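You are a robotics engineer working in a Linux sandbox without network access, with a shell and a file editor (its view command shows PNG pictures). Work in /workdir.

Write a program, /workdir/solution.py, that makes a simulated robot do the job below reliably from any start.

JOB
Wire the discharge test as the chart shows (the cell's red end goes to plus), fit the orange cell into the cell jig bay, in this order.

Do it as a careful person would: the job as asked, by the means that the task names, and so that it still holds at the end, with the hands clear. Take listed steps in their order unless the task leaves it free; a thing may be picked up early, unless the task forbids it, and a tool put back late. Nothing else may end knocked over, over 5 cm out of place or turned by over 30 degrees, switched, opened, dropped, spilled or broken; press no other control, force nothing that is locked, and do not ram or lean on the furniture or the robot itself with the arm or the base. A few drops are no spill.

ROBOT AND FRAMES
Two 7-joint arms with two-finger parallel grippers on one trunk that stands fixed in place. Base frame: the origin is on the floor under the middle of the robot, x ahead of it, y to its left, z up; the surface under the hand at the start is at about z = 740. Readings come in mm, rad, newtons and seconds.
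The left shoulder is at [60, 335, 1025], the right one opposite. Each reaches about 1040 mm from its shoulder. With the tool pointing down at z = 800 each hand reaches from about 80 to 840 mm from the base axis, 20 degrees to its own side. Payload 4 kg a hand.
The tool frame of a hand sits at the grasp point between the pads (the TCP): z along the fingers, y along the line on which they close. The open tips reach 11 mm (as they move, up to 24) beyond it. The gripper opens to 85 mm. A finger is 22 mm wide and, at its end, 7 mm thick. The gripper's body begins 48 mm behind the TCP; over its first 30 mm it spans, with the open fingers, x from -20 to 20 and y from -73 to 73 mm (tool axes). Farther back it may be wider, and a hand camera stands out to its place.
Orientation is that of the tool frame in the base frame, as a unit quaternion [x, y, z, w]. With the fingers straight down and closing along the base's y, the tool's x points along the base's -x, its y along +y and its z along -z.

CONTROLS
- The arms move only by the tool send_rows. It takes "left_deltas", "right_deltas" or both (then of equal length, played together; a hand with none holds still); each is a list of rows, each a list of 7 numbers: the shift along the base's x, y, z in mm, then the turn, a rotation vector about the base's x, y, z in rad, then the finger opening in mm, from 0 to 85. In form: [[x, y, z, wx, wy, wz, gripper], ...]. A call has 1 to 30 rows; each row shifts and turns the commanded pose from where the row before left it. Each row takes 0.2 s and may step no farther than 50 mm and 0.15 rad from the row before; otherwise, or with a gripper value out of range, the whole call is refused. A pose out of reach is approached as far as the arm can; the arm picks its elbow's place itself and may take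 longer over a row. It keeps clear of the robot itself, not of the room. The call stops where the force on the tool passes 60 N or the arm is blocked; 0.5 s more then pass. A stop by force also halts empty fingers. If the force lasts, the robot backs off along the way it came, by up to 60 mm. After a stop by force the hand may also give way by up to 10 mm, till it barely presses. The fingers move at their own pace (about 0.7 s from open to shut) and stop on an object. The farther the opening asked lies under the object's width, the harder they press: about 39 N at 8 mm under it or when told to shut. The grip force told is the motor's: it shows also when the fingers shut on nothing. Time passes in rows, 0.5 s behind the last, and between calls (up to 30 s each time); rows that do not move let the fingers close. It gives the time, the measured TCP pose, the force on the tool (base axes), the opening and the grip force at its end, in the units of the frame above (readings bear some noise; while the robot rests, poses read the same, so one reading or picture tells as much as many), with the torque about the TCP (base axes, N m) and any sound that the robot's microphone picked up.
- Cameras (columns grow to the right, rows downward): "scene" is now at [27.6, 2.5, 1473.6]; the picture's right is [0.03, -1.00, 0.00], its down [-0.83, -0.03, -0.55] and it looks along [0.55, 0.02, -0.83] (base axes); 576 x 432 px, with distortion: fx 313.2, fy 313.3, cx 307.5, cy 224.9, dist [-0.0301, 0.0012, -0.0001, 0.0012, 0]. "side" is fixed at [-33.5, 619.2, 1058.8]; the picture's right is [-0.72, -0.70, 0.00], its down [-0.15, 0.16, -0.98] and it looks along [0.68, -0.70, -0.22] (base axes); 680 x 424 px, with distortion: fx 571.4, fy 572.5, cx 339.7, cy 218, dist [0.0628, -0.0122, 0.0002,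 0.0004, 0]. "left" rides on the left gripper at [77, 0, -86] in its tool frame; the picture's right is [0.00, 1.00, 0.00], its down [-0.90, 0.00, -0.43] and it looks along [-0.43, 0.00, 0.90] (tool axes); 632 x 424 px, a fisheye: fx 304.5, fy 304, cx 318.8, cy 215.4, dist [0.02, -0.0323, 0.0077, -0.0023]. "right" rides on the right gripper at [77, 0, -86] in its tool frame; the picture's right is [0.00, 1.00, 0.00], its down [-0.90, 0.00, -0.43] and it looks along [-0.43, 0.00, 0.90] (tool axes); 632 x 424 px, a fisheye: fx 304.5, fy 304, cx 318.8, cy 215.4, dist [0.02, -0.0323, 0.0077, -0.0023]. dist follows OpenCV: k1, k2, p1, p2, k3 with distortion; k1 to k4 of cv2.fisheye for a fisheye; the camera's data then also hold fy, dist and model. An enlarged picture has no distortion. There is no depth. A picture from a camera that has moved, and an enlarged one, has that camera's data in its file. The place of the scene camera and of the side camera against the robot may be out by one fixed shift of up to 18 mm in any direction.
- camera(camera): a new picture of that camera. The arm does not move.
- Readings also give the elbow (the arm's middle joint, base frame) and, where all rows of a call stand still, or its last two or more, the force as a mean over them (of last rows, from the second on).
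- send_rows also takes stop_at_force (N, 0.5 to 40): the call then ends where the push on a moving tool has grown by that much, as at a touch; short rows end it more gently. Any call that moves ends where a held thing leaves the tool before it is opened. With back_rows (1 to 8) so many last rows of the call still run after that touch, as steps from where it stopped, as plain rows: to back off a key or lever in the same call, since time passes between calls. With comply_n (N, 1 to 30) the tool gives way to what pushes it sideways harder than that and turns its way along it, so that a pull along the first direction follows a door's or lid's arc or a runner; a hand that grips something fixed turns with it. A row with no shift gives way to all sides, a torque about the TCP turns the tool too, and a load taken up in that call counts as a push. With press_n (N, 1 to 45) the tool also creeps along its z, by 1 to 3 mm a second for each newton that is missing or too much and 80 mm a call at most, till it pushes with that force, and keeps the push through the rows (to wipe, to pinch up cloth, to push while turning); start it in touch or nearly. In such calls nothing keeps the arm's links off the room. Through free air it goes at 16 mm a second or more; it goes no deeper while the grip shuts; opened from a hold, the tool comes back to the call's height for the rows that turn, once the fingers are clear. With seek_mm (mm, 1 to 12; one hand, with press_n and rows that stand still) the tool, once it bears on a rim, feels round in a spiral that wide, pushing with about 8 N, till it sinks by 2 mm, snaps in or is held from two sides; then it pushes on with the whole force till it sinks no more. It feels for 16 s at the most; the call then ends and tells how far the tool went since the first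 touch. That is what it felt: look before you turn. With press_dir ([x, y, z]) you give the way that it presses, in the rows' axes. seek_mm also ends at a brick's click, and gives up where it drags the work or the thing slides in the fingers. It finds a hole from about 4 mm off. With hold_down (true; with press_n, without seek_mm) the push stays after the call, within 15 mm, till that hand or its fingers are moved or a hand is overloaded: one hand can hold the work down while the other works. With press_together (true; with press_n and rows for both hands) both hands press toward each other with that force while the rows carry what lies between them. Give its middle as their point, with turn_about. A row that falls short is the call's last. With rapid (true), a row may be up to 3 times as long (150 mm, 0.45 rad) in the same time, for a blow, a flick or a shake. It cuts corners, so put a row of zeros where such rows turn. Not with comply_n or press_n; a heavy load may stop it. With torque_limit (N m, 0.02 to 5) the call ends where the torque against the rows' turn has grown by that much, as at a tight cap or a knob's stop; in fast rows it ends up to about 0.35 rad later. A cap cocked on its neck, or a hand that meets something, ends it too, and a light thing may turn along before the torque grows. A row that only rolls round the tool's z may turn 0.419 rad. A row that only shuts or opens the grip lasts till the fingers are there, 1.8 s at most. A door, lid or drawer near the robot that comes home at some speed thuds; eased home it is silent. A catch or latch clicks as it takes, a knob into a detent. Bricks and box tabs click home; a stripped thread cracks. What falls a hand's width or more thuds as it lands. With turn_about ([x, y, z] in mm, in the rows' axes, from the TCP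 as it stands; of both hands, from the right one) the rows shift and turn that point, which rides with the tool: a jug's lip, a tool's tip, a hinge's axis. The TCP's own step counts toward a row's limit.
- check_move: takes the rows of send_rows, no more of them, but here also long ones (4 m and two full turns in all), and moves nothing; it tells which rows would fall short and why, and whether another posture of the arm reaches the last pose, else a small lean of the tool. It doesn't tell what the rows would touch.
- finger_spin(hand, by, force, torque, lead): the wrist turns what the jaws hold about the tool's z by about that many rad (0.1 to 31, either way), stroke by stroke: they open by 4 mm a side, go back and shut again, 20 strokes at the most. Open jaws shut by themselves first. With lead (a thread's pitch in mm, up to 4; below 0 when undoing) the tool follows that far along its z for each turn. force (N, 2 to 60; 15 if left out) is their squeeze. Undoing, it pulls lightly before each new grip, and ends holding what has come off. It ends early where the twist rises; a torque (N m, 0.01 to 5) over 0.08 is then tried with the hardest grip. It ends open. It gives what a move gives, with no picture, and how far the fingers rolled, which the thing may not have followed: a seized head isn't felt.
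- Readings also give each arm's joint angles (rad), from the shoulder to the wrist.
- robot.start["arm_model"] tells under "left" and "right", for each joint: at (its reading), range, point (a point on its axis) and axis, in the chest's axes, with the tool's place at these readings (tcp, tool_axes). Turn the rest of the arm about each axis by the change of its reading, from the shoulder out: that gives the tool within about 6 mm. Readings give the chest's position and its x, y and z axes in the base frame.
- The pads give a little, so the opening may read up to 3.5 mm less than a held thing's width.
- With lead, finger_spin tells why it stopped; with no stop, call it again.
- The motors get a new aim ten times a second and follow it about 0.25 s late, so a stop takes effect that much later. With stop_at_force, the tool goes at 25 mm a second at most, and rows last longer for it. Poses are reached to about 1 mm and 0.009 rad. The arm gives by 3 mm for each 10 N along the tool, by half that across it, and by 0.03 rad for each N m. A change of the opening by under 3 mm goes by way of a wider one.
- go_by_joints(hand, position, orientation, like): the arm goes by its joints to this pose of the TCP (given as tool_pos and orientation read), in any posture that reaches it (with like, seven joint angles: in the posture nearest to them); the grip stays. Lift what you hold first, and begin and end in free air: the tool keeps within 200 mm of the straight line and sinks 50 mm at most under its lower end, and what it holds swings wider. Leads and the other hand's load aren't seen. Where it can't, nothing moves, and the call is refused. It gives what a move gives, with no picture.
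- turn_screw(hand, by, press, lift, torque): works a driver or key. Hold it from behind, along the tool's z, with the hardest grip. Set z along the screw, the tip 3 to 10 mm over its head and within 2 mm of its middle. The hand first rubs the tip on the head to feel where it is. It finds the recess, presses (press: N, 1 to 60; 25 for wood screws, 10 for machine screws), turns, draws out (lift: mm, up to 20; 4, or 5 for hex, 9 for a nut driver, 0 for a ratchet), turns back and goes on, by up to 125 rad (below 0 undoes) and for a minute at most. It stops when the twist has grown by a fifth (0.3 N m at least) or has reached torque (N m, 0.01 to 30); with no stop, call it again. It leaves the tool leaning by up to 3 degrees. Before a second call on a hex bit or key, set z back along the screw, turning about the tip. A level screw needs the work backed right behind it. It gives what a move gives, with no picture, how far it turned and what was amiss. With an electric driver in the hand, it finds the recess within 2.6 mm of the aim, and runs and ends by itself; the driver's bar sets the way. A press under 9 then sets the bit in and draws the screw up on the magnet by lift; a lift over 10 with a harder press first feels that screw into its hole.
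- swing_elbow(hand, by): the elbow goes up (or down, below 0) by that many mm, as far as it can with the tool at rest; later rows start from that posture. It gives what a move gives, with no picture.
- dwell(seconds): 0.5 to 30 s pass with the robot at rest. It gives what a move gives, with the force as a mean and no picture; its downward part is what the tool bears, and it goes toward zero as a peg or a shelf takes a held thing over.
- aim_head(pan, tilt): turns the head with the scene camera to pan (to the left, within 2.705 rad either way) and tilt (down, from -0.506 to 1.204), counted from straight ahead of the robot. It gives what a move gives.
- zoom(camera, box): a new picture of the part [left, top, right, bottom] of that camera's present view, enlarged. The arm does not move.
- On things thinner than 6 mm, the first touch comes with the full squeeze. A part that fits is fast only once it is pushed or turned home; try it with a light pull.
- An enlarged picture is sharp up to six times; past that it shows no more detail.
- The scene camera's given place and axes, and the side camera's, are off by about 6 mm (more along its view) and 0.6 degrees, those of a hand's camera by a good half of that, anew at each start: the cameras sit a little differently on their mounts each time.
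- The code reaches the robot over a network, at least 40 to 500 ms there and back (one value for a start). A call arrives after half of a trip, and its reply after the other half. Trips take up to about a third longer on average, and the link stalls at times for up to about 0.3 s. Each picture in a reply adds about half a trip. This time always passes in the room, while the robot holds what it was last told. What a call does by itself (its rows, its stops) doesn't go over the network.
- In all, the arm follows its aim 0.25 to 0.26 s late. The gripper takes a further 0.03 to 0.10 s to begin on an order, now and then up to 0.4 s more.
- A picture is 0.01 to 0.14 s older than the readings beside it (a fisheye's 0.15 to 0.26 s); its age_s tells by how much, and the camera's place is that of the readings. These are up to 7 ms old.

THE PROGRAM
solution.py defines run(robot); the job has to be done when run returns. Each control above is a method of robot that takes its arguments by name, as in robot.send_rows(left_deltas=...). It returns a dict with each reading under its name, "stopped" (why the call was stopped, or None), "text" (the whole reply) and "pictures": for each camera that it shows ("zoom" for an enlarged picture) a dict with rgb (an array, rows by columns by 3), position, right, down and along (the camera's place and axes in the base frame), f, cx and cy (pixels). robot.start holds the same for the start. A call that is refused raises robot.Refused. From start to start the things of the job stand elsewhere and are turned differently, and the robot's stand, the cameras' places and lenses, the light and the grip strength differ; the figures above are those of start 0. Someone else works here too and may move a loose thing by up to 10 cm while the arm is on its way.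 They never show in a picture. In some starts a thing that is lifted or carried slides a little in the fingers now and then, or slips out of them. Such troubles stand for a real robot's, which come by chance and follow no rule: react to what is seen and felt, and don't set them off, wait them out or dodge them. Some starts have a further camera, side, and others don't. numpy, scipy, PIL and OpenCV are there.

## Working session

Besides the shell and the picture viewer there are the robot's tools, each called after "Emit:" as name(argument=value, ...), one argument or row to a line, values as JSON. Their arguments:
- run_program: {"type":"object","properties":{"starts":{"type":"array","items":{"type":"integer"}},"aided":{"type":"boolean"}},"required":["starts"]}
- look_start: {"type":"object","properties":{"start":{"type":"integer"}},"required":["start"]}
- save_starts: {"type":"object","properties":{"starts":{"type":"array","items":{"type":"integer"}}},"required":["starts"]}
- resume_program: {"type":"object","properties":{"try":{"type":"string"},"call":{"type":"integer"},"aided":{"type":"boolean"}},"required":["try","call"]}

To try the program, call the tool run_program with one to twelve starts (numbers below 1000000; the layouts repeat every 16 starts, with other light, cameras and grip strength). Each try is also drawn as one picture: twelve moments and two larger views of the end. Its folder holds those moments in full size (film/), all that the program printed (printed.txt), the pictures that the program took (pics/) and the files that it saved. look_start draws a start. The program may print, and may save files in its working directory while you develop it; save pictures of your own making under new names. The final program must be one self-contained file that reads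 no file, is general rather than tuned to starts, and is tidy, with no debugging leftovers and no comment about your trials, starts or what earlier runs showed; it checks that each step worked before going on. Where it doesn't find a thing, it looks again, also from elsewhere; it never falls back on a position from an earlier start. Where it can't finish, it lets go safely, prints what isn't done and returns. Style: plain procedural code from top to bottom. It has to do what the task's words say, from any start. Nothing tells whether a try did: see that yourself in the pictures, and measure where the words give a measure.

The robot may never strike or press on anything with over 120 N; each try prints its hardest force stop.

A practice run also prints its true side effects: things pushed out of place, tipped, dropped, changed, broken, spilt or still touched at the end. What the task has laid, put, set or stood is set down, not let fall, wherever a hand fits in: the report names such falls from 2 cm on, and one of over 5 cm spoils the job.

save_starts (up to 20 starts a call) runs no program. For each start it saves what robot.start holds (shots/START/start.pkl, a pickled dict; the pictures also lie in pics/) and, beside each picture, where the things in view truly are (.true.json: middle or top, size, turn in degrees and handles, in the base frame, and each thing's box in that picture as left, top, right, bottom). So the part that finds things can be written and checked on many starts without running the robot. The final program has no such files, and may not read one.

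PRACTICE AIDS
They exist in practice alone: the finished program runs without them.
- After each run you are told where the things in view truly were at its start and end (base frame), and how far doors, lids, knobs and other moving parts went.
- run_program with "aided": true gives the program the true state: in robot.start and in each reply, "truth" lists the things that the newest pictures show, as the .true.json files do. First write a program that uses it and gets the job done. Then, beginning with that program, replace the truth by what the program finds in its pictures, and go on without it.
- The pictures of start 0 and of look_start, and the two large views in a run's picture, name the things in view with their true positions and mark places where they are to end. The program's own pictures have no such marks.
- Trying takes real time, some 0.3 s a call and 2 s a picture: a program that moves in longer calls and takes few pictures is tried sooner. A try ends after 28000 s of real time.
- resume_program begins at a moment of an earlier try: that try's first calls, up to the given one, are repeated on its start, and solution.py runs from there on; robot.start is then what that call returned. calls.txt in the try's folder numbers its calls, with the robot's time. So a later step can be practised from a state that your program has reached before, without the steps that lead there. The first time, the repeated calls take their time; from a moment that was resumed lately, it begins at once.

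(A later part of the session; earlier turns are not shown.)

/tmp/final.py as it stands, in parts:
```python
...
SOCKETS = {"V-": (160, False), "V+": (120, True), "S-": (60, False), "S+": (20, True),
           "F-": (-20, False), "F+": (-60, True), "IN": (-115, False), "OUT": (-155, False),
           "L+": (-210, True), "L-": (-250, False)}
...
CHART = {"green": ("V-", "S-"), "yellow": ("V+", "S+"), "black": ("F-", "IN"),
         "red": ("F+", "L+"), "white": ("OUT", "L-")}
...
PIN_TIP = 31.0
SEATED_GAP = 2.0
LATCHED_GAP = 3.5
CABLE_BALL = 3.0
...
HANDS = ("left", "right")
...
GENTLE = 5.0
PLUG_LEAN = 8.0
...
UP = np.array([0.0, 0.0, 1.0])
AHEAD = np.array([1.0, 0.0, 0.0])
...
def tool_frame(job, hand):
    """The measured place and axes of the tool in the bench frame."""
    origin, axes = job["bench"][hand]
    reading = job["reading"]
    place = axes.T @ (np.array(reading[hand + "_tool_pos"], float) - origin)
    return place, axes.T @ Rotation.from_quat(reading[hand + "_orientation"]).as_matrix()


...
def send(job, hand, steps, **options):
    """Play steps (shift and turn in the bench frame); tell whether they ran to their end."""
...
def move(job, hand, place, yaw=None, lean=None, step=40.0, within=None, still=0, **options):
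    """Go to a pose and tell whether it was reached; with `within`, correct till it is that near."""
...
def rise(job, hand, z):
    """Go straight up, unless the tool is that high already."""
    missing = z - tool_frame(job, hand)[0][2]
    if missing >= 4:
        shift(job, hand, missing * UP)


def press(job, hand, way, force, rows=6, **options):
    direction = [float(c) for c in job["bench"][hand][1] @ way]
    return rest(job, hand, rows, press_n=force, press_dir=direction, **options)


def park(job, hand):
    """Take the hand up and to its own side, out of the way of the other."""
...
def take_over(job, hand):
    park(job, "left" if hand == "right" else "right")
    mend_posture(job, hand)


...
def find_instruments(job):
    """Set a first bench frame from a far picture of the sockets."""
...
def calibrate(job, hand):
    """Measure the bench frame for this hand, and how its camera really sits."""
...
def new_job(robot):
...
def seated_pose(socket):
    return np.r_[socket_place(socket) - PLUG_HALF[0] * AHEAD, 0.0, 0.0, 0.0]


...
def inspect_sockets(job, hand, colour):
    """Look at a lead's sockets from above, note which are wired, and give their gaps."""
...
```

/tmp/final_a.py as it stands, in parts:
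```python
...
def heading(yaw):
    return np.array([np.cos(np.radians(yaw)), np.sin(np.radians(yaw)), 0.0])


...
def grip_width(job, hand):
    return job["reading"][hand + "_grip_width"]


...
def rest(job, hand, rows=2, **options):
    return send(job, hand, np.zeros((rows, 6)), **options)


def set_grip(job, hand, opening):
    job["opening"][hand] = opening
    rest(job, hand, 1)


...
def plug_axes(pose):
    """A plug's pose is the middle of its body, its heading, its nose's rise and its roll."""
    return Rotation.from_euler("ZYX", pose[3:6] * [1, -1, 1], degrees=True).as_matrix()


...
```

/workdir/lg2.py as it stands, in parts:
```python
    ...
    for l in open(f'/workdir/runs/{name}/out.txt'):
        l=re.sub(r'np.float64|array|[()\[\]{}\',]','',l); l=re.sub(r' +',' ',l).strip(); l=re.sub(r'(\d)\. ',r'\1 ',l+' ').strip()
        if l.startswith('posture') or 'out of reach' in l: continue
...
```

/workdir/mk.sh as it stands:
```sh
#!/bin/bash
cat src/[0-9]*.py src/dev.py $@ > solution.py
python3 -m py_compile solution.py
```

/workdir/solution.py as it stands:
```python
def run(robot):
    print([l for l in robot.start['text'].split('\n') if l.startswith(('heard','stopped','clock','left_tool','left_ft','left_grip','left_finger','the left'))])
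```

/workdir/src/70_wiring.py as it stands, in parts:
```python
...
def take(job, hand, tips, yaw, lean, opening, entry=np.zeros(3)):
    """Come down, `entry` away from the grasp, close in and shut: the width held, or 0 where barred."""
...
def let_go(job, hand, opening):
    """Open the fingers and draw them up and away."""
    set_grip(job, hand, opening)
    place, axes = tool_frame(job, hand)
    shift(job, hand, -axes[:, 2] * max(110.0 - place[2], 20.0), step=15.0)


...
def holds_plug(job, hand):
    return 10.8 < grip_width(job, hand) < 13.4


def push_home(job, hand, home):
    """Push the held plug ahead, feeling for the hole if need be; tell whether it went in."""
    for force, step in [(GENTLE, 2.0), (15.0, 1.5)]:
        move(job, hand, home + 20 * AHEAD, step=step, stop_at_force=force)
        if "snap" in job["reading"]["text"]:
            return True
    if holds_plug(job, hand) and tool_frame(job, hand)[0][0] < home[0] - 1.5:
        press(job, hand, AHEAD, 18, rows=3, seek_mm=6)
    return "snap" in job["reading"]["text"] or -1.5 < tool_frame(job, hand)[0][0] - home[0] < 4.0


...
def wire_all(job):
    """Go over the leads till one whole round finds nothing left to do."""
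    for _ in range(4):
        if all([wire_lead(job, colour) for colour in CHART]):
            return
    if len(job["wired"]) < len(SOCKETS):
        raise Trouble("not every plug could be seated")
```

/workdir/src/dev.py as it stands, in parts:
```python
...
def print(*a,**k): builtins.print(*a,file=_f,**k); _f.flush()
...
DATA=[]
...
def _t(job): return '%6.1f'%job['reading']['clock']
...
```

View /workdir/v/a.png

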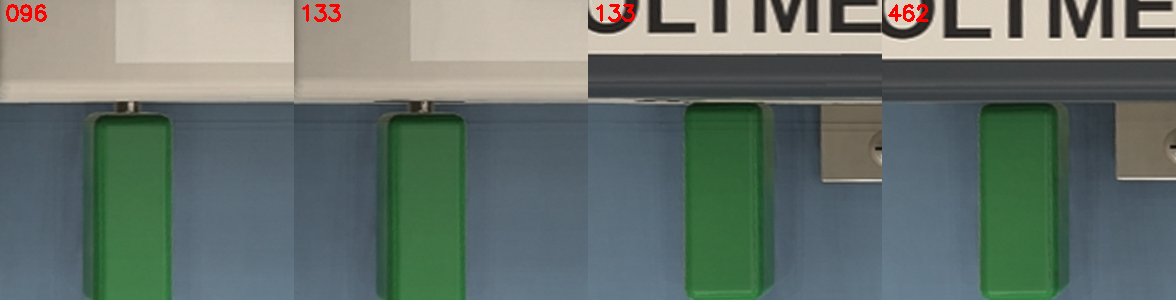

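```bash
cd /workdir && python3 - <<'E'
def rep(p,a,b):
    s=open(p).read(); assert s.count(a)==1,(p,a,s.count(a)); open(p,'w').write(s.replace(a,b))
rep('src/10_head.py','SEATED_GAP = 2.0\nLATCHED_GAP = 3.5','SEATED_GAP = 1.0\nLATCHED_GAP = 2.0')
rep('src/70_wiring.py','''    for force, step in [(GENTLE, 2.0), (15.0, 1.5)]:
        move(job, hand, home + 20 * AHEAD, step=step, stop_at_force=force)
        if "snap" in job["reading"]["text"]:
            return True
    if holds_plug(job, hand) and tool_frame(job, hand)[0][0] < home[0] - 1.5:
        press(job, hand, AHEAD, 18, rows=3, seek_mm=6)
    return "snap" in job["reading"]["text"] or -1.5 < tool_frame(job, hand)[0][0] - home[0] < 4.0
''','''    def push(force):
        move(job, hand, home + 25 * AHEAD, step=2.0, stop_at_force=force)
        return "snap" in job["reading"]["text"]

    def short():
        return home[0] - tool_frame(job, hand)[0][0]

    snapped = push(GENTLE) or push(15.0)
    if not snapped and holds_plug(job, hand) and short() > 4.0:
        press(job, hand, AHEAD, 18, rows=3, seek_mm=6)
        snapped = "snap" in job["reading"]["text"]
    if holds_plug(job, hand) and (snapped or short() < 8.0):
        snapped |= push(20.0)
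    return snapped or -4.0 < short() < 1.5
''')
E
cat > src/tA.py <<'E'

import os
MODE='@MODE@'
def run(robot):
    for h in HANDS: robot.start['pictures'][h]=robot.camera(camera=h)['pictures'][h]
    job=new_job(robot)
    try:
        for h in HANDS:
            p,a=tool_frame(job,h); rise(job,h,200)
        find_instruments(job)
        for hand in ("right", "left"): calibrate(job, hand)
        TEST(job)
    except Trouble as t: print('trouble',t)
    finally: pickle.dump(DATA,open('data.pkl','wb'))
    for hand in HANDS: park(job, hand)
E
cat > src/tB.py <<'E'

def TEST(job):
    for c in CHART: 
        h="left" if SOCKETS[CHART[c][0]][0] > 0 else "right"; take_over(job,h); inspect_sockets(job,h,c)
    for s,h,d in [('V+','left',2.0),('S-','left',3.0),('IN','right',2.0),('L+','right',5.0),('OUT','right',8.0),('F+','right',1.5)]:
        take_over(job,h)
        take(job,h,seated_pose(s)[:3]-6*AHEAD-2*UP,0.0,PLUG_LEAN,24.0)
        x0=tool_frame(job,h)[0][0]
        for k in range(30):
            send(job,h,[[-1,0,0,0,0,0]])
            if x0-tool_frame(job,h)[0][0]>d: break
        print('pulled',s,k,x0-tool_frame(job,h)[0][0],job['reading'][h+'_ft_force'])
        move(job,h,tool_frame(job,h)[0]+10*AHEAD,step=0.5,stop_at_force=max(job['reading'][h+'_ft_force'][0],0.5))
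        let_go(job,h,21.0)
    wire_all(job)
E
./mk.sh src/tA.py src/tB.py && cat src/[0-9]*.py > /tmp/final.py && python3 chk.py /tmp/final.py | grep -v "unused local"; tail -45 runs/019_start79/calls.txt | head -5; wc -l runs/019_start79/calls.txt; awk '{printf "%s:%s%s ", $1,$2,($4=="zoom"?"z":"")}' runs/019_start79/calls.txt | cut -c3400-
```

```text
unused globals set()
long lines []
380 694.3 s send_rows
381 695.4 s send_rows
382 697.9 s send_rows
383 698.8 s send_rows
384 699.6 s send_rows
424 runs/019_start79/calls.txt
1:639.4 352:643.0 353:646.0 354:647.1 355:648.6 356:649.6 357:651.5 358:651.7z 359:654.6 360:658.3 361:658.5z 362:661.2 363:661.4z 364:665.4 365:668.5 366:668.6z 367:671.1 368:671.3z 369:673.8 370:673.9z 371:676.4 372:680.6 373:680.8z 374:683.6 375:683.8z 376:686.0 377:686.2z 378:688.7 379:688.9z 380:694.3 381:695.4 382:697.9 383:698.8 384:699.6 385:701.3 386:703.1 387:704.0 388:705.5 389:706.4 390:710.5 391:713.0 392:715.3 393:716.8 394:717.7 395:718.6 396:719.5 397:722.2 398:723.4 399:724.4 400:725.5 401:727.2 402:727.4z 403:729.8 404:730.0z 405:732.8 406:736.6 407:737.5 408:738.4 409:740.1 410:740.2z 411:742.7 412:742.9z 413:746.2 414:746.4z 415:749.0 416:749.2z 417:753.0 418:756.1 419:756.2z 420:758.8 421:759.0z 422:761.4 423:761.6z 424:764.2 
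```

Emit:
resume_program(
  try="019_start79",
  call=370,
)

```text
start 79: the program ran to its end; ended at 698 s after 17 calls; force stops 0; side effects: none; picture: runs/024_start79/film.png
truly, at the start (base frame, mm): green jumper lead middle [299.0, 164.0, 743.0]; green plug middle [396.0, 157.0, 746.0], turned -109.0 degrees; green plug middle [379.0, 109.0, 746.0], turned -109.0 degrees; yellow jumper lead middle [311.0, 29.0, 744.0]; yellow plug middle [403.0, 64.0, 746.0], turned -85.0 degrees; yellow plug middle [406.0, 10.0, 746.0], turned -85.0 degrees; black jumper lead middle [360.0, -34.0, 743.0]; black plug middle [457.0, -40.0, 746.0], turned -108.0 degrees; black plug middle [442.0, -87.0, 746.0], turned -108.0 degrees; red jumper lead middle [273.0, -151.0, 743.0]; red plug middle [368.0, -138.0, 746.0], turned -97.0 degrees; red plug middle [362.0, -188.0, 746.0], turned -97.0 degrees; white jumper lead middle [299.0, -225.0, 743.0]; white plug middle [396.0, -232.0, 746.0], turned -109.0 degrees; white plug middle [380.0, -279.0, 746.0], turned -109.0 degrees; orange cell middle [423.0, 234.0, 754.0], turned -72.0 degrees
truly, at the end (base frame, mm): green jumper lead middle [405.0, 97.0, 762.0]; green plug middle [493.0, 148.0, 776.0], turned -90.0 degrees; green plug middle [493.0, 48.0, 776.0], turned -90.0 degrees; yellow jumper lead middle [375.0, 105.0, 754.0]; yellow plug middle [493.0, 108.0, 776.0], turned -90.0 degrees; yellow plug middle [390.0, -1.0, 746.0], turned -148.0 degrees; black jumper lead middle [402.0, -79.0, 761.0]; black plug middle [493.0, -32.0, 776.0], turned -90.0 degrees; black plug middle [493.0, -127.0, 776.0], turned -90.0 degrees; red jumper lead middle [374.0, -81.0, 754.0]; red plug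 middle [493.0, -72.0, 776.0], turned -90.0 degrees; red plug middle [379.0, -194.0, 746.0], turned -160.0 degrees; white jumper lead middle [375.0, -174.0, 752.0]; white plug middle [493.0, -167.0, 776.0], turned -91.0 degrees; white plug middle [390.0, -283.0, 746.0], turned -153.0 degrees; orange cell middle [423.0, 234.0, 754.0], turned -72.0 degrees
```

```bash
cd /workdir && cat runs/024_start79/out.txt | tail -3; sed -i 's/^def TEST(job):/def TEST(job):\n    wire_all(job)/' src/tB.py && ./mk.sh src/tA.py src/tB.py
```

```text
trouble the instruments' sockets were not found
```

Emit:
resume_program(
  try="019_start79",
  call=1,
)

```text
start 79: the program ran to its end; ended at 1061 s after 643 calls; force stops 0; side effects: none; picture: runs/025_start79/film.png
truly, at the start (base frame, mm): green jumper lead middle [299.0, 164.0, 743.0]; green plug middle [396.0, 157.0, 746.0], turned -109.0 degrees; green plug middle [379.0, 109.0, 746.0], turned -109.0 degrees; yellow jumper lead middle [311.0, 29.0, 744.0]; yellow plug middle [403.0, 64.0, 746.0], turned -85.0 degrees; yellow plug middle [406.0, 10.0, 746.0], turned -85.0 degrees; black jumper lead middle [360.0, -34.0, 743.0]; black plug middle [457.0, -40.0, 746.0], turned -108.0 degrees; black plug middle [442.0, -87.0, 746.0], turned -108.0 degrees; red jumper lead middle [273.0, -151.0, 743.0]; red plug middle [368.0, -138.0, 746.0], turned -97.0 degrees; red plug middle [362.0, -188.0, 746.0], turned -97.0 degrees; white jumper lead middle [299.0, -225.0, 743.0]; white plug middle [396.0, -232.0, 746.0], turned -109.0 degrees; white plug middle [380.0, -279.0, 746.0], turned -109.0 degrees; orange cell middle [423.0, 234.0, 754.0], turned -72.0 degrees
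truly, at the end (base frame, mm): green jumper lead middle [405.0, 97.0, 762.0]; green plug middle [493.0, 148.0, 776.0], turned -90.0 degrees; green plug middle [493.0, 48.0, 776.0], turned -90.0 degrees; yellow jumper lead middle [401.0, 59.0, 765.0]; yellow plug middle [493.0, 108.0, 776.0], turned -90.0 degrees; yellow plug middle [493.0, 8.0, 776.0], turned -90.0 degrees; black jumper lead middle [401.0, -80.0, 762.0]; black plug middle [493.0, -32.0, 776.0], turned -90.0 degrees; black plug middle [493.0, -127.0, 776.0], turned -90.0 degrees; red jumper lead middle [407.0, -146.0, 765.0]; red plug middle [493.0, -72.0, 776.0], turned -90.0 degrees; red plug middle [493.0, -222.0, 776.0], turned -90.0 degrees; white jumper lead middle [401.0, -215.0, 765.0]; white plug middle [493.0, -167.0, 776.0], turned -90.0 degrees; white plug middle [493.0, -262.0, 776.0], turned -90.0 degrees; orange cell middle [423.0, 234.0, 754.0], turned -72.0 degrees
```

```bash
cd /workdir; grep -v "ends\| plug \|plug_in" runs/025_start79/out.txt | sed 's/np.float64//g' | cut -c1-150
```

```text
      * 18.8 right [ -57.  -163.3  128.9] ['right hand out of reach, approached as far as the arm can: row 5 (row 5: joint 4 at its end (1 is at the s
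        move short   18.8 [ -63.6 -159.7  128.2] [ -57.  -163.3  128.9] [0.3, -0.1, -0.5] 85.1
bench [499.73, -12.2, 739.95] -0.0 mount [0.8 0.3 0.3] [-0.1  0.   0.3] miss 0.39 [6, 7, 5, 6, 5, 6]
bench [500.84, -12.56, 739.8] -0.03 mount [-2.1 -0.4  1.7] [-0.  -0.1  0. ] miss 0.30 [6, 8, 6, 6, 5, 6]
  72.9 green gaps {'V-': None, 'S-': None}
 103.8   took 12.1 [ 0.  -0.5 -0.1]
      * 133.2 left [-21.2  61.6  59.4] ['stopped in row 3 (left hand): it sank and bears again, or is held from two sides; the commanded pose is now t
 135.4   pushed True [1.3 1.4 1.1] 12.1
 141.0 green gaps {'V-': None, 'S-': 0.5}
 169.2   took 12.0 [ 0.6 -0.6 -0.2]
 187.6   pushed True [-1.1  0.5 -0.4] 12.0
 193.0 green gaps {'V-': (0.0), 'S-': 0.5}
 195.7 yellow gaps {'V+': None, 'S+': None}
 229.8   took 11.9 [0.3 0.1 0.2]
 257.7   pushed True [-0.7  0.4 -0.2] 11.9
 263.1 yellow gaps {'V+': 0.5, 'S+': None}
 296.0   took 12.2 [-0.5 -0.2 -0. ]
 318.3   pushed True [ 0.2  0.3 -0.1] 12.2
 328.3 yellow gaps {'V+': (0.0), 'S+': (0.0)}
 335.0 black gaps {'F-': None, 'IN': None}
 365.0   took 11.9 [-0.1 -0.3 -0.5]
 386.8   pushed True [0.7 0.3 0.1] 11.9
 392.4 black gaps {'F-': None, 'IN': -0.5}
 418.7   took 12.2 [-0.1  0.   0.5]
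 437.8   pushed True [ 0.1  0.1 -0.7] 12.2
 443.3 black gaps {'F-': -0.5, 'IN': -0.5}
 445.8 red gaps {'F+': None, 'L+': None}
 472.1   took 11.9 [-0.1 -0.1 -0.7]
 493.9   pushed True [0.6 0.6 0. ] 11.9
 500.3 red gaps {'F+': (0.0), 'L+': None}
 528.8   took 11.9 [ 0.1 -0.1 -0.8]
 552.0   pushed True [ 0.3  0.4 -0.1] 11.9
 557.8 red gaps {'F+': -0.5, 'L+': (0.0)}
 560.5 white gaps {'OUT': None, 'L-': None}
 589.8   took 12.2 [ 0.8  0.4 -0.1]
 612.3   pushed True [1.  0.4 0.1] 12.2
 617.9 white gaps {'OUT': -0.5, 'L-': None}
 646.4   took 12.3 [ 0.3 -0.3 -0.9]
 668.8   pushed True [ 1.2  0.6 -0.1] 12.3
 674.2 white gaps {'OUT': -0.5, 'L-': -0.5}
 680.1 green gaps {'V-': 0.5, 'S-': 0.5}
 682.8 yellow gaps {'V+': (0.0), 'S+': (0.0)}
 689.1 black gaps {'F-': (0.0), 'IN': -0.5}
 692.0 red gaps {'F+': -0.5, 'L+': -0.5}
 694.5 white gaps {'OUT': -0.5, 'L-': -0.5}
 700.2 green gaps {'V-': 0.5, 'S-': 0.5}
 702.6 yellow gaps {'V+': 0.5, 'S+': 0.5}
 709.0 black gaps {'F-': (0.0), 'IN': -0.5}
 711.7 red gaps {'F+': -0.5, 'L+': -0.5}
 714.1 white gaps {'OUT': (0.0), 'L-': (0.0)}
 727.8   took 11.9 [-0.5  0.7 -0.5]
pulled V+ 6 3.0999995475181983 [8.2, -0.9, 0.1]
 753.4   took 12.1 [-0.7  0.6 -0.3]
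pulled S- 8 3.8999454007848797 [7.9, 1.2, 0.5]
 785.8   took 12.0 [-0.7  0.1 -0.3]
pulled IN 6 2.8999999963520438 [8.5, 2.3, 0.2]
 811.3   took 12.2 [-0.8  0.5 -0.6]
pulled L+ 8 6.899994975490372 [2.8, 2.6, -0.1]
 836.6   took 12.1 [-0.2  0.2 -0.2]
pulled OUT 7 8.199989958025238 [2.6, 1.1, -0.3]
 859.3   took 12.0 [-1.1  0.5  0.1]
pulled F+ 6 2.299984949617066 [8.2, 1.1, -0.1]
 878.3 green gaps {'V-': 0.5, 'S-': 4.0}
 890.9   took 12.1 [ 0.3  0.5 -1. ]
 896.5   pushed True [-0.3  0.1  0.4] 12.1
 899.3   reseat
 902.3 green gaps {'V-': (0.0), 'S-': (0.0)}
 905.0 yellow gaps {'V+': 3.0, 'S+': (0.0)}
 916.8   took 11.9 [-0.9  0.3 -1. ]
 922.4   pushed True [ 0.2  0.5 -0.1] 11.9
 925.0   reseat
 928.0 yellow gaps {'V+': (0.0), 'S+': 0.5}
 935.4 black gaps {'F-': (0.0), 'IN': 2.0}
 946.8   took 11.9 [-0.7  0.2 -0.5]
 952.4   pushed True [ 0.9  0.  -0.6] 11.9
 955.0   reseat
 958.0 black gaps {'F-': (0.0), 'IN': -0.5}
 960.5 red gaps {'F+': 2.0, 'L+': 6.0}
 971.5   took 11.8 [ 0.9  0.1 -0.2]
 977.3   pushed True [ 0.7  0.1 -0.1] 11.8
 979.9   reseat
 983.1 red gaps {'F+': -0.5, 'L+': 5.0}
 996.9   took 12.1 [-0.8  0.2 -0.6]
1003.1   pushed True [2.3 0.1 0.3] 12.1
1005.6   reseat
1008.8 red gaps {'F+': -0.5, 'L+': (0.0)}
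1011.5 white gaps {'OUT': 7.5, 'L-': (0.0)}
1024.2   took 12.0 [ 0.1  0.1 -0.1]
1030.3   pushed True [0.5 0.1 0.5] 12.0
1032.9   reseat
1035.9 white gaps {'OUT': (0.0), 'L-': (0.0)}
1042.2 green gaps {'V-': (0.0), 'S-': (0.0)}
1045.0 yellow gaps {'V+': (0.0), 'S+': 0.5}
1052.1 black gaps {'F-': -0.5, 'IN': -0.5}
1055.0 red gaps {'F+': -0.5, 'L+': (0.0)}
1057.8 white gaps {'OUT': (0.0), 'L-': (0.0)}
```

```bash
cd /workdir && cat > src/tC.py <<'E'

CAP=2600
RNG={}
DROP={'at':None}
_mv3=move
def move(job,hand,place,*a,**k):
    r=_mv3(job,hand,place,*a,**k)
    if DROP['at'] is not None and job['opening'][hand]==0 and grip_width(job,hand)>8:
        DROP['at']-=1
        if DROP['at']<=0:
            DROP['at']=None
            w=grip_width(job,hand); print(_t(job),'  STAGED DROP at',tool_frame(job,hand)[0])
            set_grip(job,hand,min(w+14,85)); rest(job,hand,2); set_grip(job,hand,0.0)
            return False
    return r
_pi=plug_in
def plug_in(job,hand,plug,*a):
    g=RNG['g']; u=g.random()
    if u<0.2 and RNG['drops']<2: DROP['at']=int(g.integers(2,6)); RNG['drops']+=1
    elif u>0.7 and RNG['slides']<3:
        RNG['slides']+=1
        d=np.r_[plug_axes(plug)[:,0]*g.uniform(-4,4)+UP*g.uniform(-1,3.5),0,g.uniform(-6,6),0]
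        print(_t(job),'  STAGED SLIDE',d); plug=plug+d
    _pi(job,hand,plug,*a); DROP['at']=None
_cc=carry_cell
_cg=cell_grasp
def cell_grasp(*a):
    tips,*r=_cg(*a); return (tips+RNG.pop('off',0),*r)
def carry_cell(job,hand,middle,red,*a):
    g=RNG['g']; RNG['cells']+=1
    if RNG['cells']==1: DROP['at']=int(g.integers(1,6))
    if RNG['cells']==2:
        d=heading(red+90)*g.uniform(-5,5)+UP*g.uniform(0,4); print(_t(job),'  STAGED CELL SLIDE',d); middle=middle+d; RNG['off']=-d
    r=_cc(job,hand,middle,red,*a); DROP['at']=None; return r
_run3=run
def run(robot):
    RNG.update(g=np.random.default_rng(int(robot.start['pictures']['scene']['rgb'].sum())),drops=0,slides=0,cells=0)
    _run3(robot)
E
./mk.sh src/tC.py
```

```text
(no output)
```

Emit:
run_program(
  starts=[80,81,82,83,84,85,86,87,88,89,91,92],
)

```text
start 80: the program ran to its end; ended at 866 s after 532 calls; force stops 0; side effects: none; picture: runs/026_start80/film.png
truly, at the start (base frame, mm): green jumper lead middle [391.0, 186.0, 743.0]; green plug middle [487.0, 205.0, 746.0], turned -94.0 degrees; green plug middle [484.0, 155.0, 746.0], turned -93.0 degrees; yellow jumper lead middle [456.0, 118.0, 743.0]; yellow plug middle [553.0, 103.0, 746.0], turned -116.0 degrees; yellow plug middle [531.0, 58.0, 746.0], turned -116.0 degrees; black jumper lead middle [409.0, -54.0, 743.0]; black plug middle [483.0, 9.0, 746.0], turned -65.0 degrees; black plug middle [504.0, -36.0, 746.0], turned -65.0 degrees; red jumper lead middle [435.0, -124.0, 743.0]; red plug middle [526.0, -91.0, 746.0], turned -85.0 degrees; red plug middle [530.0, -141.0, 746.0], turned -85.0 degrees; white jumper lead middle [452.0, -256.0, 743.0]; white plug middle [531.0, -200.0, 746.0], turned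 -69.0 degrees; white plug middle [549.0, -246.0, 746.0], turned -69.0 degrees; orange cell middle [540.0, 271.0, 754.0], turned -109.0 degrees
truly, at the end (base frame, mm): green jumper lead middle [503.0, 146.0, 761.0]; green plug middle [593.0, 198.0, 776.0], turned -90.0 degrees; green plug middle [593.0, 98.0, 776.0], turned -90.0 degrees; yellow jumper lead middle [503.0, 105.0, 760.0]; yellow plug middle [593.0, 158.0, 776.0], turned -90.0 degrees; yellow plug middle [593.0, 58.0, 776.0], turned -90.0 degrees; black jumper lead middle [502.0, -29.0, 762.0]; black plug middle [593.0, 18.0, 776.0], turned -90.0 degrees; black plug middle [593.0, -77.0, 776.0], turned -90.0 degrees; red jumper lead middle [507.0, -97.0, 765.0]; red plug middle [593.0, -22.0, 776.0], turned -90.0 degrees; red plug middle [593.0, -172.0, 776.0], turned -90.0 degrees; white jumper lead middle [501.0, -164.0, 766.0]; white plug middle [593.0, -117.0, 776.0], turned -90.0 degrees; white plug middle [593.0, -212.0, 776.0], turned -91.0 degrees; orange cell middle [641.0, 37.0, 817.0], turned 0.0 degrees

start 81: the program ran to its end; ended at 981 s after 512 calls; force stops 0; side effects: test cell is still touched; picture: runs/026_start81/film.png
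truly, at the start (base frame, mm): green jumper lead middle [331.0, 204.0, 743.0]; green plug middle [428.0, 211.0, 746.0], turned -101.0 degrees; green plug middle [419.0, 162.0, 746.0], turned -100.0 degrees; yellow jumper lead middle [308.0, 40.0, 743.0]; yellow plug middle [380.0, 105.0, 746.0], turned -62.0 degrees; yellow plug middle [403.0, 61.0, 746.0], turned -62.0 degrees; black jumper lead middle [330.0, -26.0, 746.0]; black plug middle [423.0, -3.0, 746.0], turned -88.0 degrees; black plug middle [424.0, -53.0, 746.0], turned -88.0 degrees; red jumper lead middle [263.0, -65.0, 743.0]; red plug middle [360.0, -68.0, 746.0], turned -106.0 degrees; red plug middle [346.0, -116.0, 746.0], turned -106.0 degrees; white jumper lead middle [335.0, -185.0, 743.0]; white plug middle [432.0, -179.0, 746.0], turned -101.0 degrees; white plug middle [422.0, -228.0, 746.0], turned -101.0 degrees; orange cell middle [474.0, 284.0, 754.0], turned -74.0 degrees
truly, at the end (base frame, mm): green jumper lead middle [402.0, 148.0, 763.0]; green plug middle [493.0, 198.0, 776.0], turned -90.0 degrees; green plug middle [493.0, 98.0, 776.0], turned -90.0 degrees; yellow jumper lead middle [401.0, 108.0, 764.0]; yellow plug middle [493.0, 158.0, 776.0], turned -90.0 degrees; yellow plug middle [493.0, 58.0, 776.0], turned -90.0 degrees; black jumper lead middle [401.0, -27.0, 765.0]; black plug middle [493.0, 18.0, 776.0], turned -90.0 degrees; black plug middle [493.0, -77.0, 776.0], turned -90.0 degrees; red jumper lead middle [408.0, -95.0, 761.0]; red plug middle [493.0, -22.0, 776.0], turned -90.0 degrees; red plug middle [493.0, -172.0, 776.0], turned -90.0 degrees; white jumper lead middle [401.0, -164.0, 765.0]; white plug middle [493.0, -117.0, 776.0], turned -90.0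 degrees; white plug middle [493.0, -212.0, 776.0], turned -90.0 degrees; orange cell middle [93.0, 56.0, 150.0], turned -173.0 degrees

start 82: the program ran to its end; ended at 905 s after 550 calls; force stops 0; side effects: none; picture: runs/026_start82/film.png
truly, at the start (base frame, mm): green jumper lead middle [384.0, 187.0, 743.0]; green plug middle [480.0, 195.0, 746.0], turned -100.0 degrees; green plug middle [472.0, 146.0, 746.0], turned -100.0 degrees; yellow jumper lead middle [451.0, 117.0, 743.0]; yellow plug middle [550.0, 129.0, 746.0], turned -103.0 degrees; yellow plug middle [539.0, 80.0, 746.0], turned -103.0 degrees; black jumper lead middle [414.0, -49.0, 743.0]; black plug middle [495.0, 7.0, 746.0], turned -69.0 degrees; black plug middle [510.0, -40.0, 746.0], turned -70.0 degrees; red jumper lead middle [434.0, -67.0, 744.0]; red plug middle [528.0, -88.0, 746.0], turned -118.0 degrees; red plug middle [505.0, -133.0, 746.0], turned -117.0 degrees; white jumper lead middle [358.0, -178.0, 742.0]; white plug middle [455.0, -181.0, 746.0], turned -107.0 degrees; white plug middle [440.0, -229.0, 746.0], turned -107.0 degrees; orange cell middle [529.0, 275.0, 754.0], turned -98.0 degrees
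truly, at the end (base frame, mm): green jumper lead middle [501.0, 149.0, 765.0]; green plug middle [593.0, 198.0, 776.0], turned -90.0 degrees; green plug middle [593.0, 98.0, 776.0], turned -91.0 degrees; yellow jumper lead middle [502.0, 102.0, 764.0]; yellow plug middle [593.0, 158.0, 776.0], turned -90.0 degrees; yellow plug middle [593.0, 58.0, 776.0], turned -90.0 degrees; black jumper lead middle [512.0, -23.0, 764.0]; black plug middle [593.0, 18.0, 776.0], turned -90.0 degrees; black plug middle [593.0, -77.0, 776.0], turned -90.0 degrees; red jumper lead middle [508.0, -89.0, 767.0]; red plug middle [593.0, -22.0, 776.0], turned -90.0 degrees; red plug middle [593.0, -172.0, 776.0], turned -90.0 degrees; white jumper lead middle [500.0, -164.0, 768.0]; white plug middle [593.0, -117.0, 776.0], turned -90.0 degrees; white plug middle [593.0, -212.0, 776.0], turned -90.0 degrees; orange cell middle [641.0, 38.0, 817.0], turned 0.0 degrees

start 83: the program ran to its end; ended at 886 s after 576 calls; force stops 0; side effects: none; picture: runs/026_start83/film.png
truly, at the start (base frame, mm): green jumper lead middle [358.0, 181.0, 743.0]; green plug middle [447.0, 226.0, 746.0], turned -86.0 degrees; green plug middle [451.0, 176.0, 746.0], turned -86.0 degrees; yellow jumper lead middle [346.0, 70.0, 743.0]; yellow plug middle [440.0, 93.0, 746.0], turned -91.0 degrees; yellow plug middle [439.0, 43.0, 746.0], turned -91.0 degrees; black jumper lead middle [329.0, -21.0, 743.0]; black plug middle [426.0, -7.0, 746.0], turned -97.0 degrees; black plug middle [420.0, -57.0, 746.0], turned -97.0 degrees; red jumper lead middle [313.0, -148.0, 743.0]; red plug middle [409.0, -149.0, 746.0], turned -105.0 degrees; red plug middle [396.0, -197.0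, 746.0], turned -105.0 degrees; white jumper lead middle [290.0, -293.0, 743.0]; white plug middle [381.0, -258.0, 746.0], turned -84.0 degrees; white plug middle [386.0, -307.0, 746.0], turned -84.0 degrees; orange cell middle [331.0, 235.0, 754.0], turned -104.0 degrees
truly, at the end (base frame, mm): green jumper lead middle [402.0, 95.0, 764.0]; green plug middle [493.0, 148.0, 776.0], turned -90.0 degrees; green plug middle [493.0, 48.0, 776.0], turned -90.0 degrees; yellow jumper lead middle [402.0, 58.0, 762.0]; yellow plug middle [493.0, 108.0, 776.0], turned -90.0 degrees; yellow plug middle [493.0, 8.0, 776.0], turned -90.0 degrees; black jumper lead middle [401.0, -79.0, 762.0]; black plug middle [493.0, -32.0, 776.0], turned -90.0 degrees; black plug middle [493.0, -127.0, 776.0], turned -90.0 degrees; red jumper lead middle [407.0, -147.0, 765.0]; red plug middle [493.0, -72.0, 776.0], turned -89.0 degrees; red plug middle [493.0, -222.0, 776.0], turned -90.0 degrees; white jumper lead middle [401.0, -215.0, 766.0]; white plug middle [493.0, -167.0, 776.0], turned -90.0 degrees; white plug middle [493.0, -262.0, 776.0], turned -90.0 degrees; orange cell middle [540.0, -11.0, 817.0], turned 1.0 degrees

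start 84: the program ran to its end; ended at 1141 s after 575 calls; force stops 0; side effects: none; picture: runs/026_start84/film.png
truly, at the start (base frame, mm): green jumper lead middle [318.0, 182.0, 743.0]; green plug middle [413.0, 204.0, 746.0], turned -92.0 degrees; green plug middle [411.0, 154.0, 746.0], turned -92.0 degrees; yellow jumper lead middle [298.0, 70.0, 743.0]; yellow plug middle [383.0, 118.0, 746.0], turned -76.0 degrees; yellow plug middle [395.0, 69.0, 746.0], turned -76.0 degrees; black jumper lead middle [339.0, 18.0, 743.0]; black plug middle [438.0, 12.0, 746.0], turned -127.0 degrees; black plug middle [408.0, -28.0, 746.0], turned -127.0 degrees; red jumper lead middle [280.0, -83.0, 743.0]; red plug middle [377.0, -78.0, 746.0], turned -102.0 degrees; red plug middle [367.0, -127.0, 746.0], turned -102.0 degrees; white jumper lead middle [357.0, -264.0, 743.0]; white plug middle [435.0, -211.0, 746.0], turned -66.0 degrees; white plug middle [456.0, -256.0, 746.0], turned -66.0 degrees; orange cell middle [403.0, 265.0, 754.0], turned -83.0 degrees
truly, at the end (base frame, mm): green jumper lead middle [402.0, 149.0, 763.0]; green plug middle [493.0, 198.0, 776.0], turned -90.0 degrees; green plug middle [493.0, 98.0, 776.0], turned -90.0 degrees; yellow jumper lead middle [401.0, 108.0, 764.0]; yellow plug middle [493.0, 158.0, 776.0], turned -90.0 degrees; yellow plug middle [493.0, 58.0, 776.0], turned -90.0 degrees; black jumper lead middle [406.0, -50.0, 766.0]; black plug middle [493.0, 18.0, 776.0], turned -90.0 degrees; black plug middle [493.0, -77.0, 776.0], turned -90.0 degrees; red jumper lead middle [407.0, -97.0, 764.0]; red plug middle [493.0, -22.0, 776.0], turned -90.0 degrees; red plug middle [493.0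, -172.0, 776.0], turned -90.0 degrees; white jumper lead middle [401.0, -159.0, 764.0]; white plug middle [493.0, -117.0, 776.0], turned -90.0 degrees; white plug middle [493.0, -212.0, 776.0], turned -90.0 degrees; orange cell middle [541.0, 38.0, 817.0], turned -180.0 degrees

start 85: the program ran to its end; ended at 1036 s after 610 calls; force stops 0; side effects: none; picture: runs/026_start85/film.png
truly, at the start (base frame, mm): green jumper lead middle [331.0, 152.0, 743.0]; green plug middle [416.0, 199.0, 746.0], turned -76.0 degrees; green plug middle [428.0, 150.0, 746.0], turned -76.0 degrees; yellow jumper lead middle [366.0, 89.0, 743.0]; yellow plug middle [462.0, 104.0, 746.0], turned -96.0 degrees; yellow plug middle [457.0, 54.0, 746.0], turned -96.0 degrees; black jumper lead middle [412.0, 1.0, 743.0]; black plug middle [509.0, 9.0, 746.0], turned -100.0 degrees; black plug middle [500.0, -40.0, 746.0], turned -100.0 degrees; red jumper lead middle [320.0, -70.0, 743.0]; red plug middle [417.0, -72.0, 746.0], turned -106.0 degrees; red plug middle [403.0, -120.0, 746.0], turned -106.0 degrees; white jumper lead middle [408.0, -132.0, 743.0]; white plug middle [505.0, -125.0, 746.0], turned -101.0 degrees; white plug middle [495.0, -174.0, 746.0], turned -101.0 degrees; orange cell middle [393.0, 255.0, 754.0], turned -79.0 degrees
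truly, at the end (base frame, mm): green jumper lead middle [452.0, 150.0, 761.0]; green plug middle [543.0, 198.0, 776.0], turned -90.0 degrees; green plug middle [543.0, 98.0, 776.0], turned -90.0 degrees; yellow jumper lead middle [451.0, 107.0, 765.0]; yellow plug middle [543.0, 158.0, 776.0], turned -90.0 degrees; yellow plug middle [543.0, 58.0, 776.0], turned -89.0 degrees; black jumper lead middle [454.0, -31.0, 762.0]; black plug middle [543.0, 18.0, 776.0], turned -90.0 degrees; black plug middle [543.0, -77.0, 776.0], turned -90.0 degrees; red jumper lead middle [457.0, -91.0, 767.0]; red plug middle [543.0, -22.0, 776.0], turned -90.0 degrees; red plug middle [543.0, -172.0, 776.0], turned -90.0 degrees; white jumper lead middle [451.0, -165.0, 762.0]; white plug middle [543.0, -117.0, 776.0], turned -90.0 degrees; white plug middle [543.0, -212.0, 776.0], turned -90.0 degrees; orange cell middle [589.0, 38.0, 817.0], turned -180.0 degrees

start 86: the program ran to its end; ended at 1034 s after 613 calls; force stops 0; side effects: none; picture: runs/026_start86/film.png
truly, at the start (base frame, mm): green jumper lead middle [387.0, 153.0, 743.0]; green plug middle [484.0, 151.0, 746.0], turned -107.0 degrees; green plug middle [470.0, 103.0, 746.0], turned -107.0 degrees; yellow jumper lead middle [391.0, 39.0, 743.0]; yellow plug middle [485.0, 64.0, 746.0], turned -90.0 degrees; yellow plug middle [485.0, 14.0, 746.0], turned -90.0 degrees; black jumper lead middle [350.0, -32.0, 743.0]; black plug middle [447.0, -28.0, 746.0], turned -102.0 degrees; black plug middle [437.0, -77.0, 746.0], turned -102.0 degrees; red jumper lead middle [403.0, -105.0, 743.0]; red plug middle [500.0, -99.0, 746.0], turned -104.0 degrees; red plug middle [489.0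, -147.0, 746.0], turned -103.0 degrees; white jumper lead middle [352.0, -274.0, 743.0]; white plug middle [449.0, -269.0, 746.0], turned -102.0 degrees; white plug middle [438.0, -318.0, 746.0], turned -102.0 degrees; orange cell middle [368.0, 208.0, 754.0], turned -86.0 degrees
truly, at the end (base frame, mm): green jumper lead middle [451.0, 96.0, 765.0]; green plug middle [543.0, 148.0, 776.0], turned -90.0 degrees; green plug middle [543.0, 48.0, 776.0], turned -90.0 degrees; yellow jumper lead middle [452.0, 58.0, 764.0]; yellow plug middle [543.0, 108.0, 776.0], turned -90.0 degrees; yellow plug middle [543.0, 8.0, 776.0], turned -90.0 degrees; black jumper lead middle [451.0, -81.0, 764.0]; black plug middle [543.0, -32.0, 776.0], turned -90.0 degrees; black plug middle [543.0, -127.0, 776.0], turned -90.0 degrees; red jumper lead middle [458.0, -148.0, 763.0]; red plug middle [543.0, -72.0, 776.0], turned -90.0 degrees; red plug middle [543.0, -222.0, 776.0], turned -90.0 degrees; white jumper lead middle [451.0, -215.0, 765.0]; white plug middle [543.0, -167.0, 776.0], turned -90.0 degrees; white plug middle [543.0, -262.0, 776.0], turned -90.0 degrees; orange cell middle [590.0, -10.0, 817.0], turned 180.0 degrees

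start 87: the program ran to its end; ended at 1134 s after 715 calls; force stops 0; side effects: none; picture: runs/026_start87/film.png
truly, at the start (base frame, mm): green jumper lead middle [281.0, 172.0, 743.0]; green plug middle [378.0, 166.0, 746.0], turned -108.0 degrees; green plug middle [364.0, 122.0, 746.0], turned -105.0 degrees; yellow jumper lead middle [349.0, 84.0, 743.0]; yellow plug middle [446.0, 90.0, 746.0], turned -99.0 degrees; yellow plug middle [435.0, 41.0, 746.0], turned -102.0 degrees; black jumper lead middle [348.0, -34.0, 743.0]; black plug middle [440.0, -3.0, 746.0], turned -86.0 degrees; black plug middle [443.0, -53.0, 746.0], turned -86.0 degrees; red jumper lead middle [344.0, -162.0, 743.0]; red plug middle [440.0, -149.0, 746.0], turned -97.0 degrees; red plug middle [433.0, -199.0, 746.0], turned -97.0 degrees; white jumper lead middle [293.0, -290.0, 743.0]; white plug middle [360.0, -220.0, 746.0], turned -58.0 degrees; white plug middle [386.0, -262.0, 746.0], turned -58.0 degrees; orange cell middle [373.0, 221.0, 754.0], turned -91.0 degrees
truly, at the end (base frame, mm): green jumper lead middle [401.0, 98.0, 762.0]; green plug middle [493.0, 148.0, 776.0], turned -90.0 degrees; green plug middle [493.0, 48.0, 776.0], turned -90.0 degrees; yellow jumper lead middle [402.0, 58.0, 764.0]; yellow plug middle [493.0, 108.0, 776.0], turned -90.0 degrees; yellow plug middle [493.0, 8.0, 776.0], turned -91.0 degrees; black jumper lead middle [402.0, -80.0, 761.0]; black plug middle [493.0, -32.0, 776.0], turned -90.0 degrees; black plug middle [493.0, -127.0, 776.0], turned -90.0 degrees; red jumper lead middle [407.0, -147.0, 765.0]; red plug middle [493.0, -72.0, 776.0], turned -90.0 degrees; red plug middle [493.0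, -222.0, 776.0], turned -90.0 degrees; white jumper lead middle [401.0, -215.0, 765.0]; white plug middle [493.0, -167.0, 776.0], turned -90.0 degrees; white plug middle [493.0, -262.0, 776.0], turned -90.0 degrees; orange cell middle [539.0, -11.0, 817.0], turned -180.0 degrees

start 88: the program ran to its end; ended at 1047 s after 585 calls; force stops 0; side effects: none; picture: runs/026_start88/film.png
truly, at the start (base frame, mm): green jumper lead middle [287.0, 201.0, 743.0]; green plug middle [384.0, 201.0, 746.0], turned -105.0 degrees; green plug middle [372.0, 153.0, 746.0], turned -105.0 degrees; yellow jumper lead middle [301.0, 69.0, 743.0]; yellow plug middle [396.0, 93.0, 746.0], turned -91.0 degrees; yellow plug middle [395.0, 43.0, 746.0], turned -91.0 degrees; black jumper lead middle [250.0, -19.0, 743.0]; black plug middle [344.0, 8.0, 746.0], turned -88.0 degrees; black plug middle [345.0, -42.0, 746.0], turned -88.0 degrees; red jumper lead middle [265.0, -107.0, 743.0]; red plug middle [361.0, -102.0, 746.0], turned -102.0 degrees; red plug middle [351.0, -151.0, 746.0], turned -102.0 degrees; white jumper lead middle [239.0, -243.0, 743.0]; white plug middle [326.0, -202.0, 746.0], turned -79.0 degrees; white plug middle [336.0, -251.0, 746.0], turned -79.0 degrees; orange cell middle [403.0, 261.0, 754.0], turned -94.0 degrees
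truly, at the end (base frame, mm): green jumper lead middle [352.0, 154.0, 763.0]; green plug middle [443.0, 198.0, 776.0], turned -90.0 degrees; green plug middle [443.0, 98.0, 776.0], turned -91.0 degrees; yellow jumper lead middle [351.0, 108.0, 765.0]; yellow plug middle [443.0, 158.0, 776.0], turned -90.0 degrees; yellow plug middle [443.0, 58.0, 776.0], turned -90.0 degrees; black jumper lead middle [352.0, -30.0, 761.0]; black plug middle [443.0, 18.0, 776.0], turned -90.0 degrees; black plug middle [443.0, -77.0, 776.0], turned -90.0 degrees; red jumper lead middle [357.0, -98.0, 765.0]; red plug middle [443.0, -22.0, 776.0], turned -90.0 degrees; red plug middle [443.0, -172.0, 776.0], turned -90.0 degrees; white jumper lead middle [351.0, -165.0, 766.0]; white plug middle [443.0, -117.0, 776.0], turned -90.0 degrees; white plug middle [443.0, -212.0, 776.0], turned -90.0 degrees; orange cell middle [491.0, 38.0, 817.0], turned -180.0 degrees

start 89: the program ran to its end; ended at 884 s after 497 calls; force stops 0; side effects: test cell is still touched; picture: runs/026_start89/film.png
truly, at the start (base frame, mm): green jumper lead middle [303.0, 100.0, 743.0]; green plug middle [373.0, 168.0, 746.0], turned -61.0 degrees; green plug middle [398.0, 124.0, 746.0], turned -61.0 degrees; yellow jumper lead middle [317.0, 23.0, 743.0]; yellow plug middle [411.0, 48.0, 746.0], turned -90.0 degrees; yellow plug middle [411.0, -2.0, 746.0], turned -90.0 degrees; black jumper lead middle [351.0, -55.0, 743.0]; black plug middle [448.0, -50.0, 746.0], turned -102.0 degrees; black plug middle [438.0, -99.0, 746.0], turned -102.0 degrees; red jumper lead middle [359.0, -208.0, 743.0]; red plug middle [436.0, -149.0, 746.0], turned -67.0 degrees;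 red plug middle [455.0, -195.0, 746.0], turned -67.0 degrees; white jumper lead middle [281.0, -245.0, 743.0]; white plug middle [374.0, -222.0, 747.0], turned -91.0 degrees; white plug middle [376.0, -271.0, 746.0], turned -90.0 degrees; orange cell middle [502.0, 223.0, 754.0], turned -73.0 degrees
truly, at the end (base frame, mm): green jumper lead middle [402.0, 98.0, 762.0]; green plug middle [493.0, 148.0, 776.0], turned -90.0 degrees; green plug middle [493.0, 48.0, 776.0], turned -90.0 degrees; yellow jumper lead middle [402.0, 58.0, 763.0]; yellow plug middle [493.0, 108.0, 776.0], turned -90.0 degrees; yellow plug middle [493.0, 8.0, 776.0], turned -90.0 degrees; black jumper lead middle [401.0, -80.0, 762.0]; black plug middle [493.0, -32.0, 776.0], turned -90.0 degrees; black plug middle [493.0, -127.0, 776.0], turned -90.0 degrees; red jumper lead middle [407.0, -146.0, 767.0]; red plug middle [493.0, -72.0, 776.0], turned -90.0 degrees; red plug middle [493.0, -222.0, 776.0], turned -90.0 degrees; white jumper lead middle [401.0, -214.0, 763.0]; white plug middle [493.0, -167.0, 776.0], turned -90.0 degrees; white plug middle [493.0, -262.0, 776.0], turned -90.0 degrees; orange cell middle [69.0, 85.0, 150.0], turned -163.0 degrees

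start 91: the program ran to its end; ended at 902 s after 504 calls; force stops 0; side effects: test cell on the floor; picture: runs/026_start91/film.png
truly, at the start (base frame, mm): green jumper lead middle [304.0, 196.0, 743.0]; green plug middle [400.0, 213.0, 746.0], turned -94.0 degrees; green plug middle [396.0, 163.0, 746.0], turned -94.0 degrees; yellow jumper lead middle [318.0, 91.0, 743.0]; yellow plug middle [415.0, 104.0, 746.0], turned -97.0 degrees; yellow plug middle [409.0, 54.0, 746.0], turned -97.0 degrees; black jumper lead middle [350.0, -40.0, 743.0]; black plug middle [432.0, 13.0, 746.0], turned -72.0 degrees; black plug middle [448.0, -35.0, 746.0], turned -72.0 degrees; red jumper lead middle [342.0, -112.0, 743.0]; red plug middle [436.0, -86.0, 746.0], turned -89.0 degrees; red plug middle [436.0, -136.0, 746.0], turned -89.0 degrees; white jumper lead middle [236.0, -183.0, 740.0]; white plug middle [331.0, -163.0, 746.0], turned -93.0 degrees; white plug middle [328.0, -213.0, 746.0], turned -93.0 degrees; orange cell middle [410.0, 275.0, 754.0], turned -69.0 degrees
truly, at the end (base frame, mm): green jumper lead middle [402.0, 151.0, 761.0]; green plug middle [493.0, 198.0, 776.0], turned -90.0 degrees; green plug middle [493.0, 98.0, 776.0], turned -90.0 degrees; yellow jumper lead middle [402.0, 108.0, 763.0]; yellow plug middle [493.0, 158.0, 776.0], turned -90.0 degrees; yellow plug middle [493.0, 58.0, 776.0], turned -90.0 degrees; black jumper lead middle [402.0, -28.0, 761.0]; black plug middle [493.0, 18.0, 776.0], turned -90.0 degrees; black plug middle [493.0, -77.0, 776.0], turned -91.0 degrees; red jumper lead middle [407.0, -97.0, 765.0]; red plug middle [493.0, -22.0, 776.0], turned -90.0 degrees; red plug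 middle [493.0, -172.0, 776.0], turned -90.0 degrees; white jumper lead middle [401.0, -164.0, 766.0]; white plug middle [493.0, -117.0, 776.0], turned -90.0 degrees; white plug middle [493.0, -212.0, 776.0], turned -90.0 degrees; orange cell middle [733.0, 674.0, 10.0], turned -164.0 degrees

start 92: the program ran to its end; ended at 1376 s after 961 calls; force stops 0; side effects: none; picture: runs/026_start92/film.png
truly, at the start (base frame, mm): green jumper lead middle [237.0, 133.0, 743.0]; green plug middle [330.0, 162.0, 746.0], turned -88.0 degrees; green plug middle [332.0, 112.0, 746.0], turned -88.0 degrees; yellow jumper lead middle [298.0, 13.0, 743.0]; yellow plug middle [377.0, 74.0, 746.0], turned -66.0 degrees; yellow plug middle [392.0, 26.0, 746.0], turned -67.0 degrees; black jumper lead middle [261.0, -55.0, 743.0]; black plug middle [359.0, -51.0, 746.0], turned -101.0 degrees; black plug middle [347.0, -97.0, 746.0], turned -102.0 degrees; red jumper lead middle [275.0, -209.0, 743.0]; red plug middle [350.0, -147.0, 746.0], turned -66.0 degrees; red plug middle [371.0, -193.0, 746.0], turned -66.0 degrees; white jumper lead middle [280.0, -316.0, 743.0]; white plug middle [361.0, -268.0, 746.0], turned -69.0 degrees; white plug middle [379.0, -315.0, 746.0], turned -69.0 degrees; orange cell middle [348.0, 206.0, 754.0], turned -85.0 degrees
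truly, at the end (base frame, mm): green jumper lead middle [351.0, 100.0, 765.0]; green plug middle [443.0, 148.0, 776.0], turned -90.0 degrees; green plug middle [443.0, 48.0, 776.0], turned -91.0 degrees; yellow jumper lead middle [351.0, 58.0, 764.0]; yellow plug middle [443.0, 108.0, 776.0], turned -90.0 degrees; yellow plug middle [443.0, 8.0, 776.0], turned -90.0 degrees; black jumper lead middle [352.0, -80.0, 762.0]; black plug middle [443.0, -32.0, 776.0], turned -90.0 degrees; black plug middle [443.0, -127.0, 776.0], turned -90.0 degrees; red jumper lead middle [357.0, -146.0, 765.0]; red plug middle [443.0, -72.0, 776.0], turned -90.0 degrees; red plug middle [443.0, -222.0, 776.0], turned -90.0 degrees; white jumper lead middle [346.0, -195.0, 754.0]; white plug middle [443.0, -167.0, 776.0], turned -90.0 degrees; white plug middle [425.0, -271.0, 746.0], turned -113.0 degrees; orange cell middle [348.0, 206.0, 754.0], turned -85.0 degrees
```

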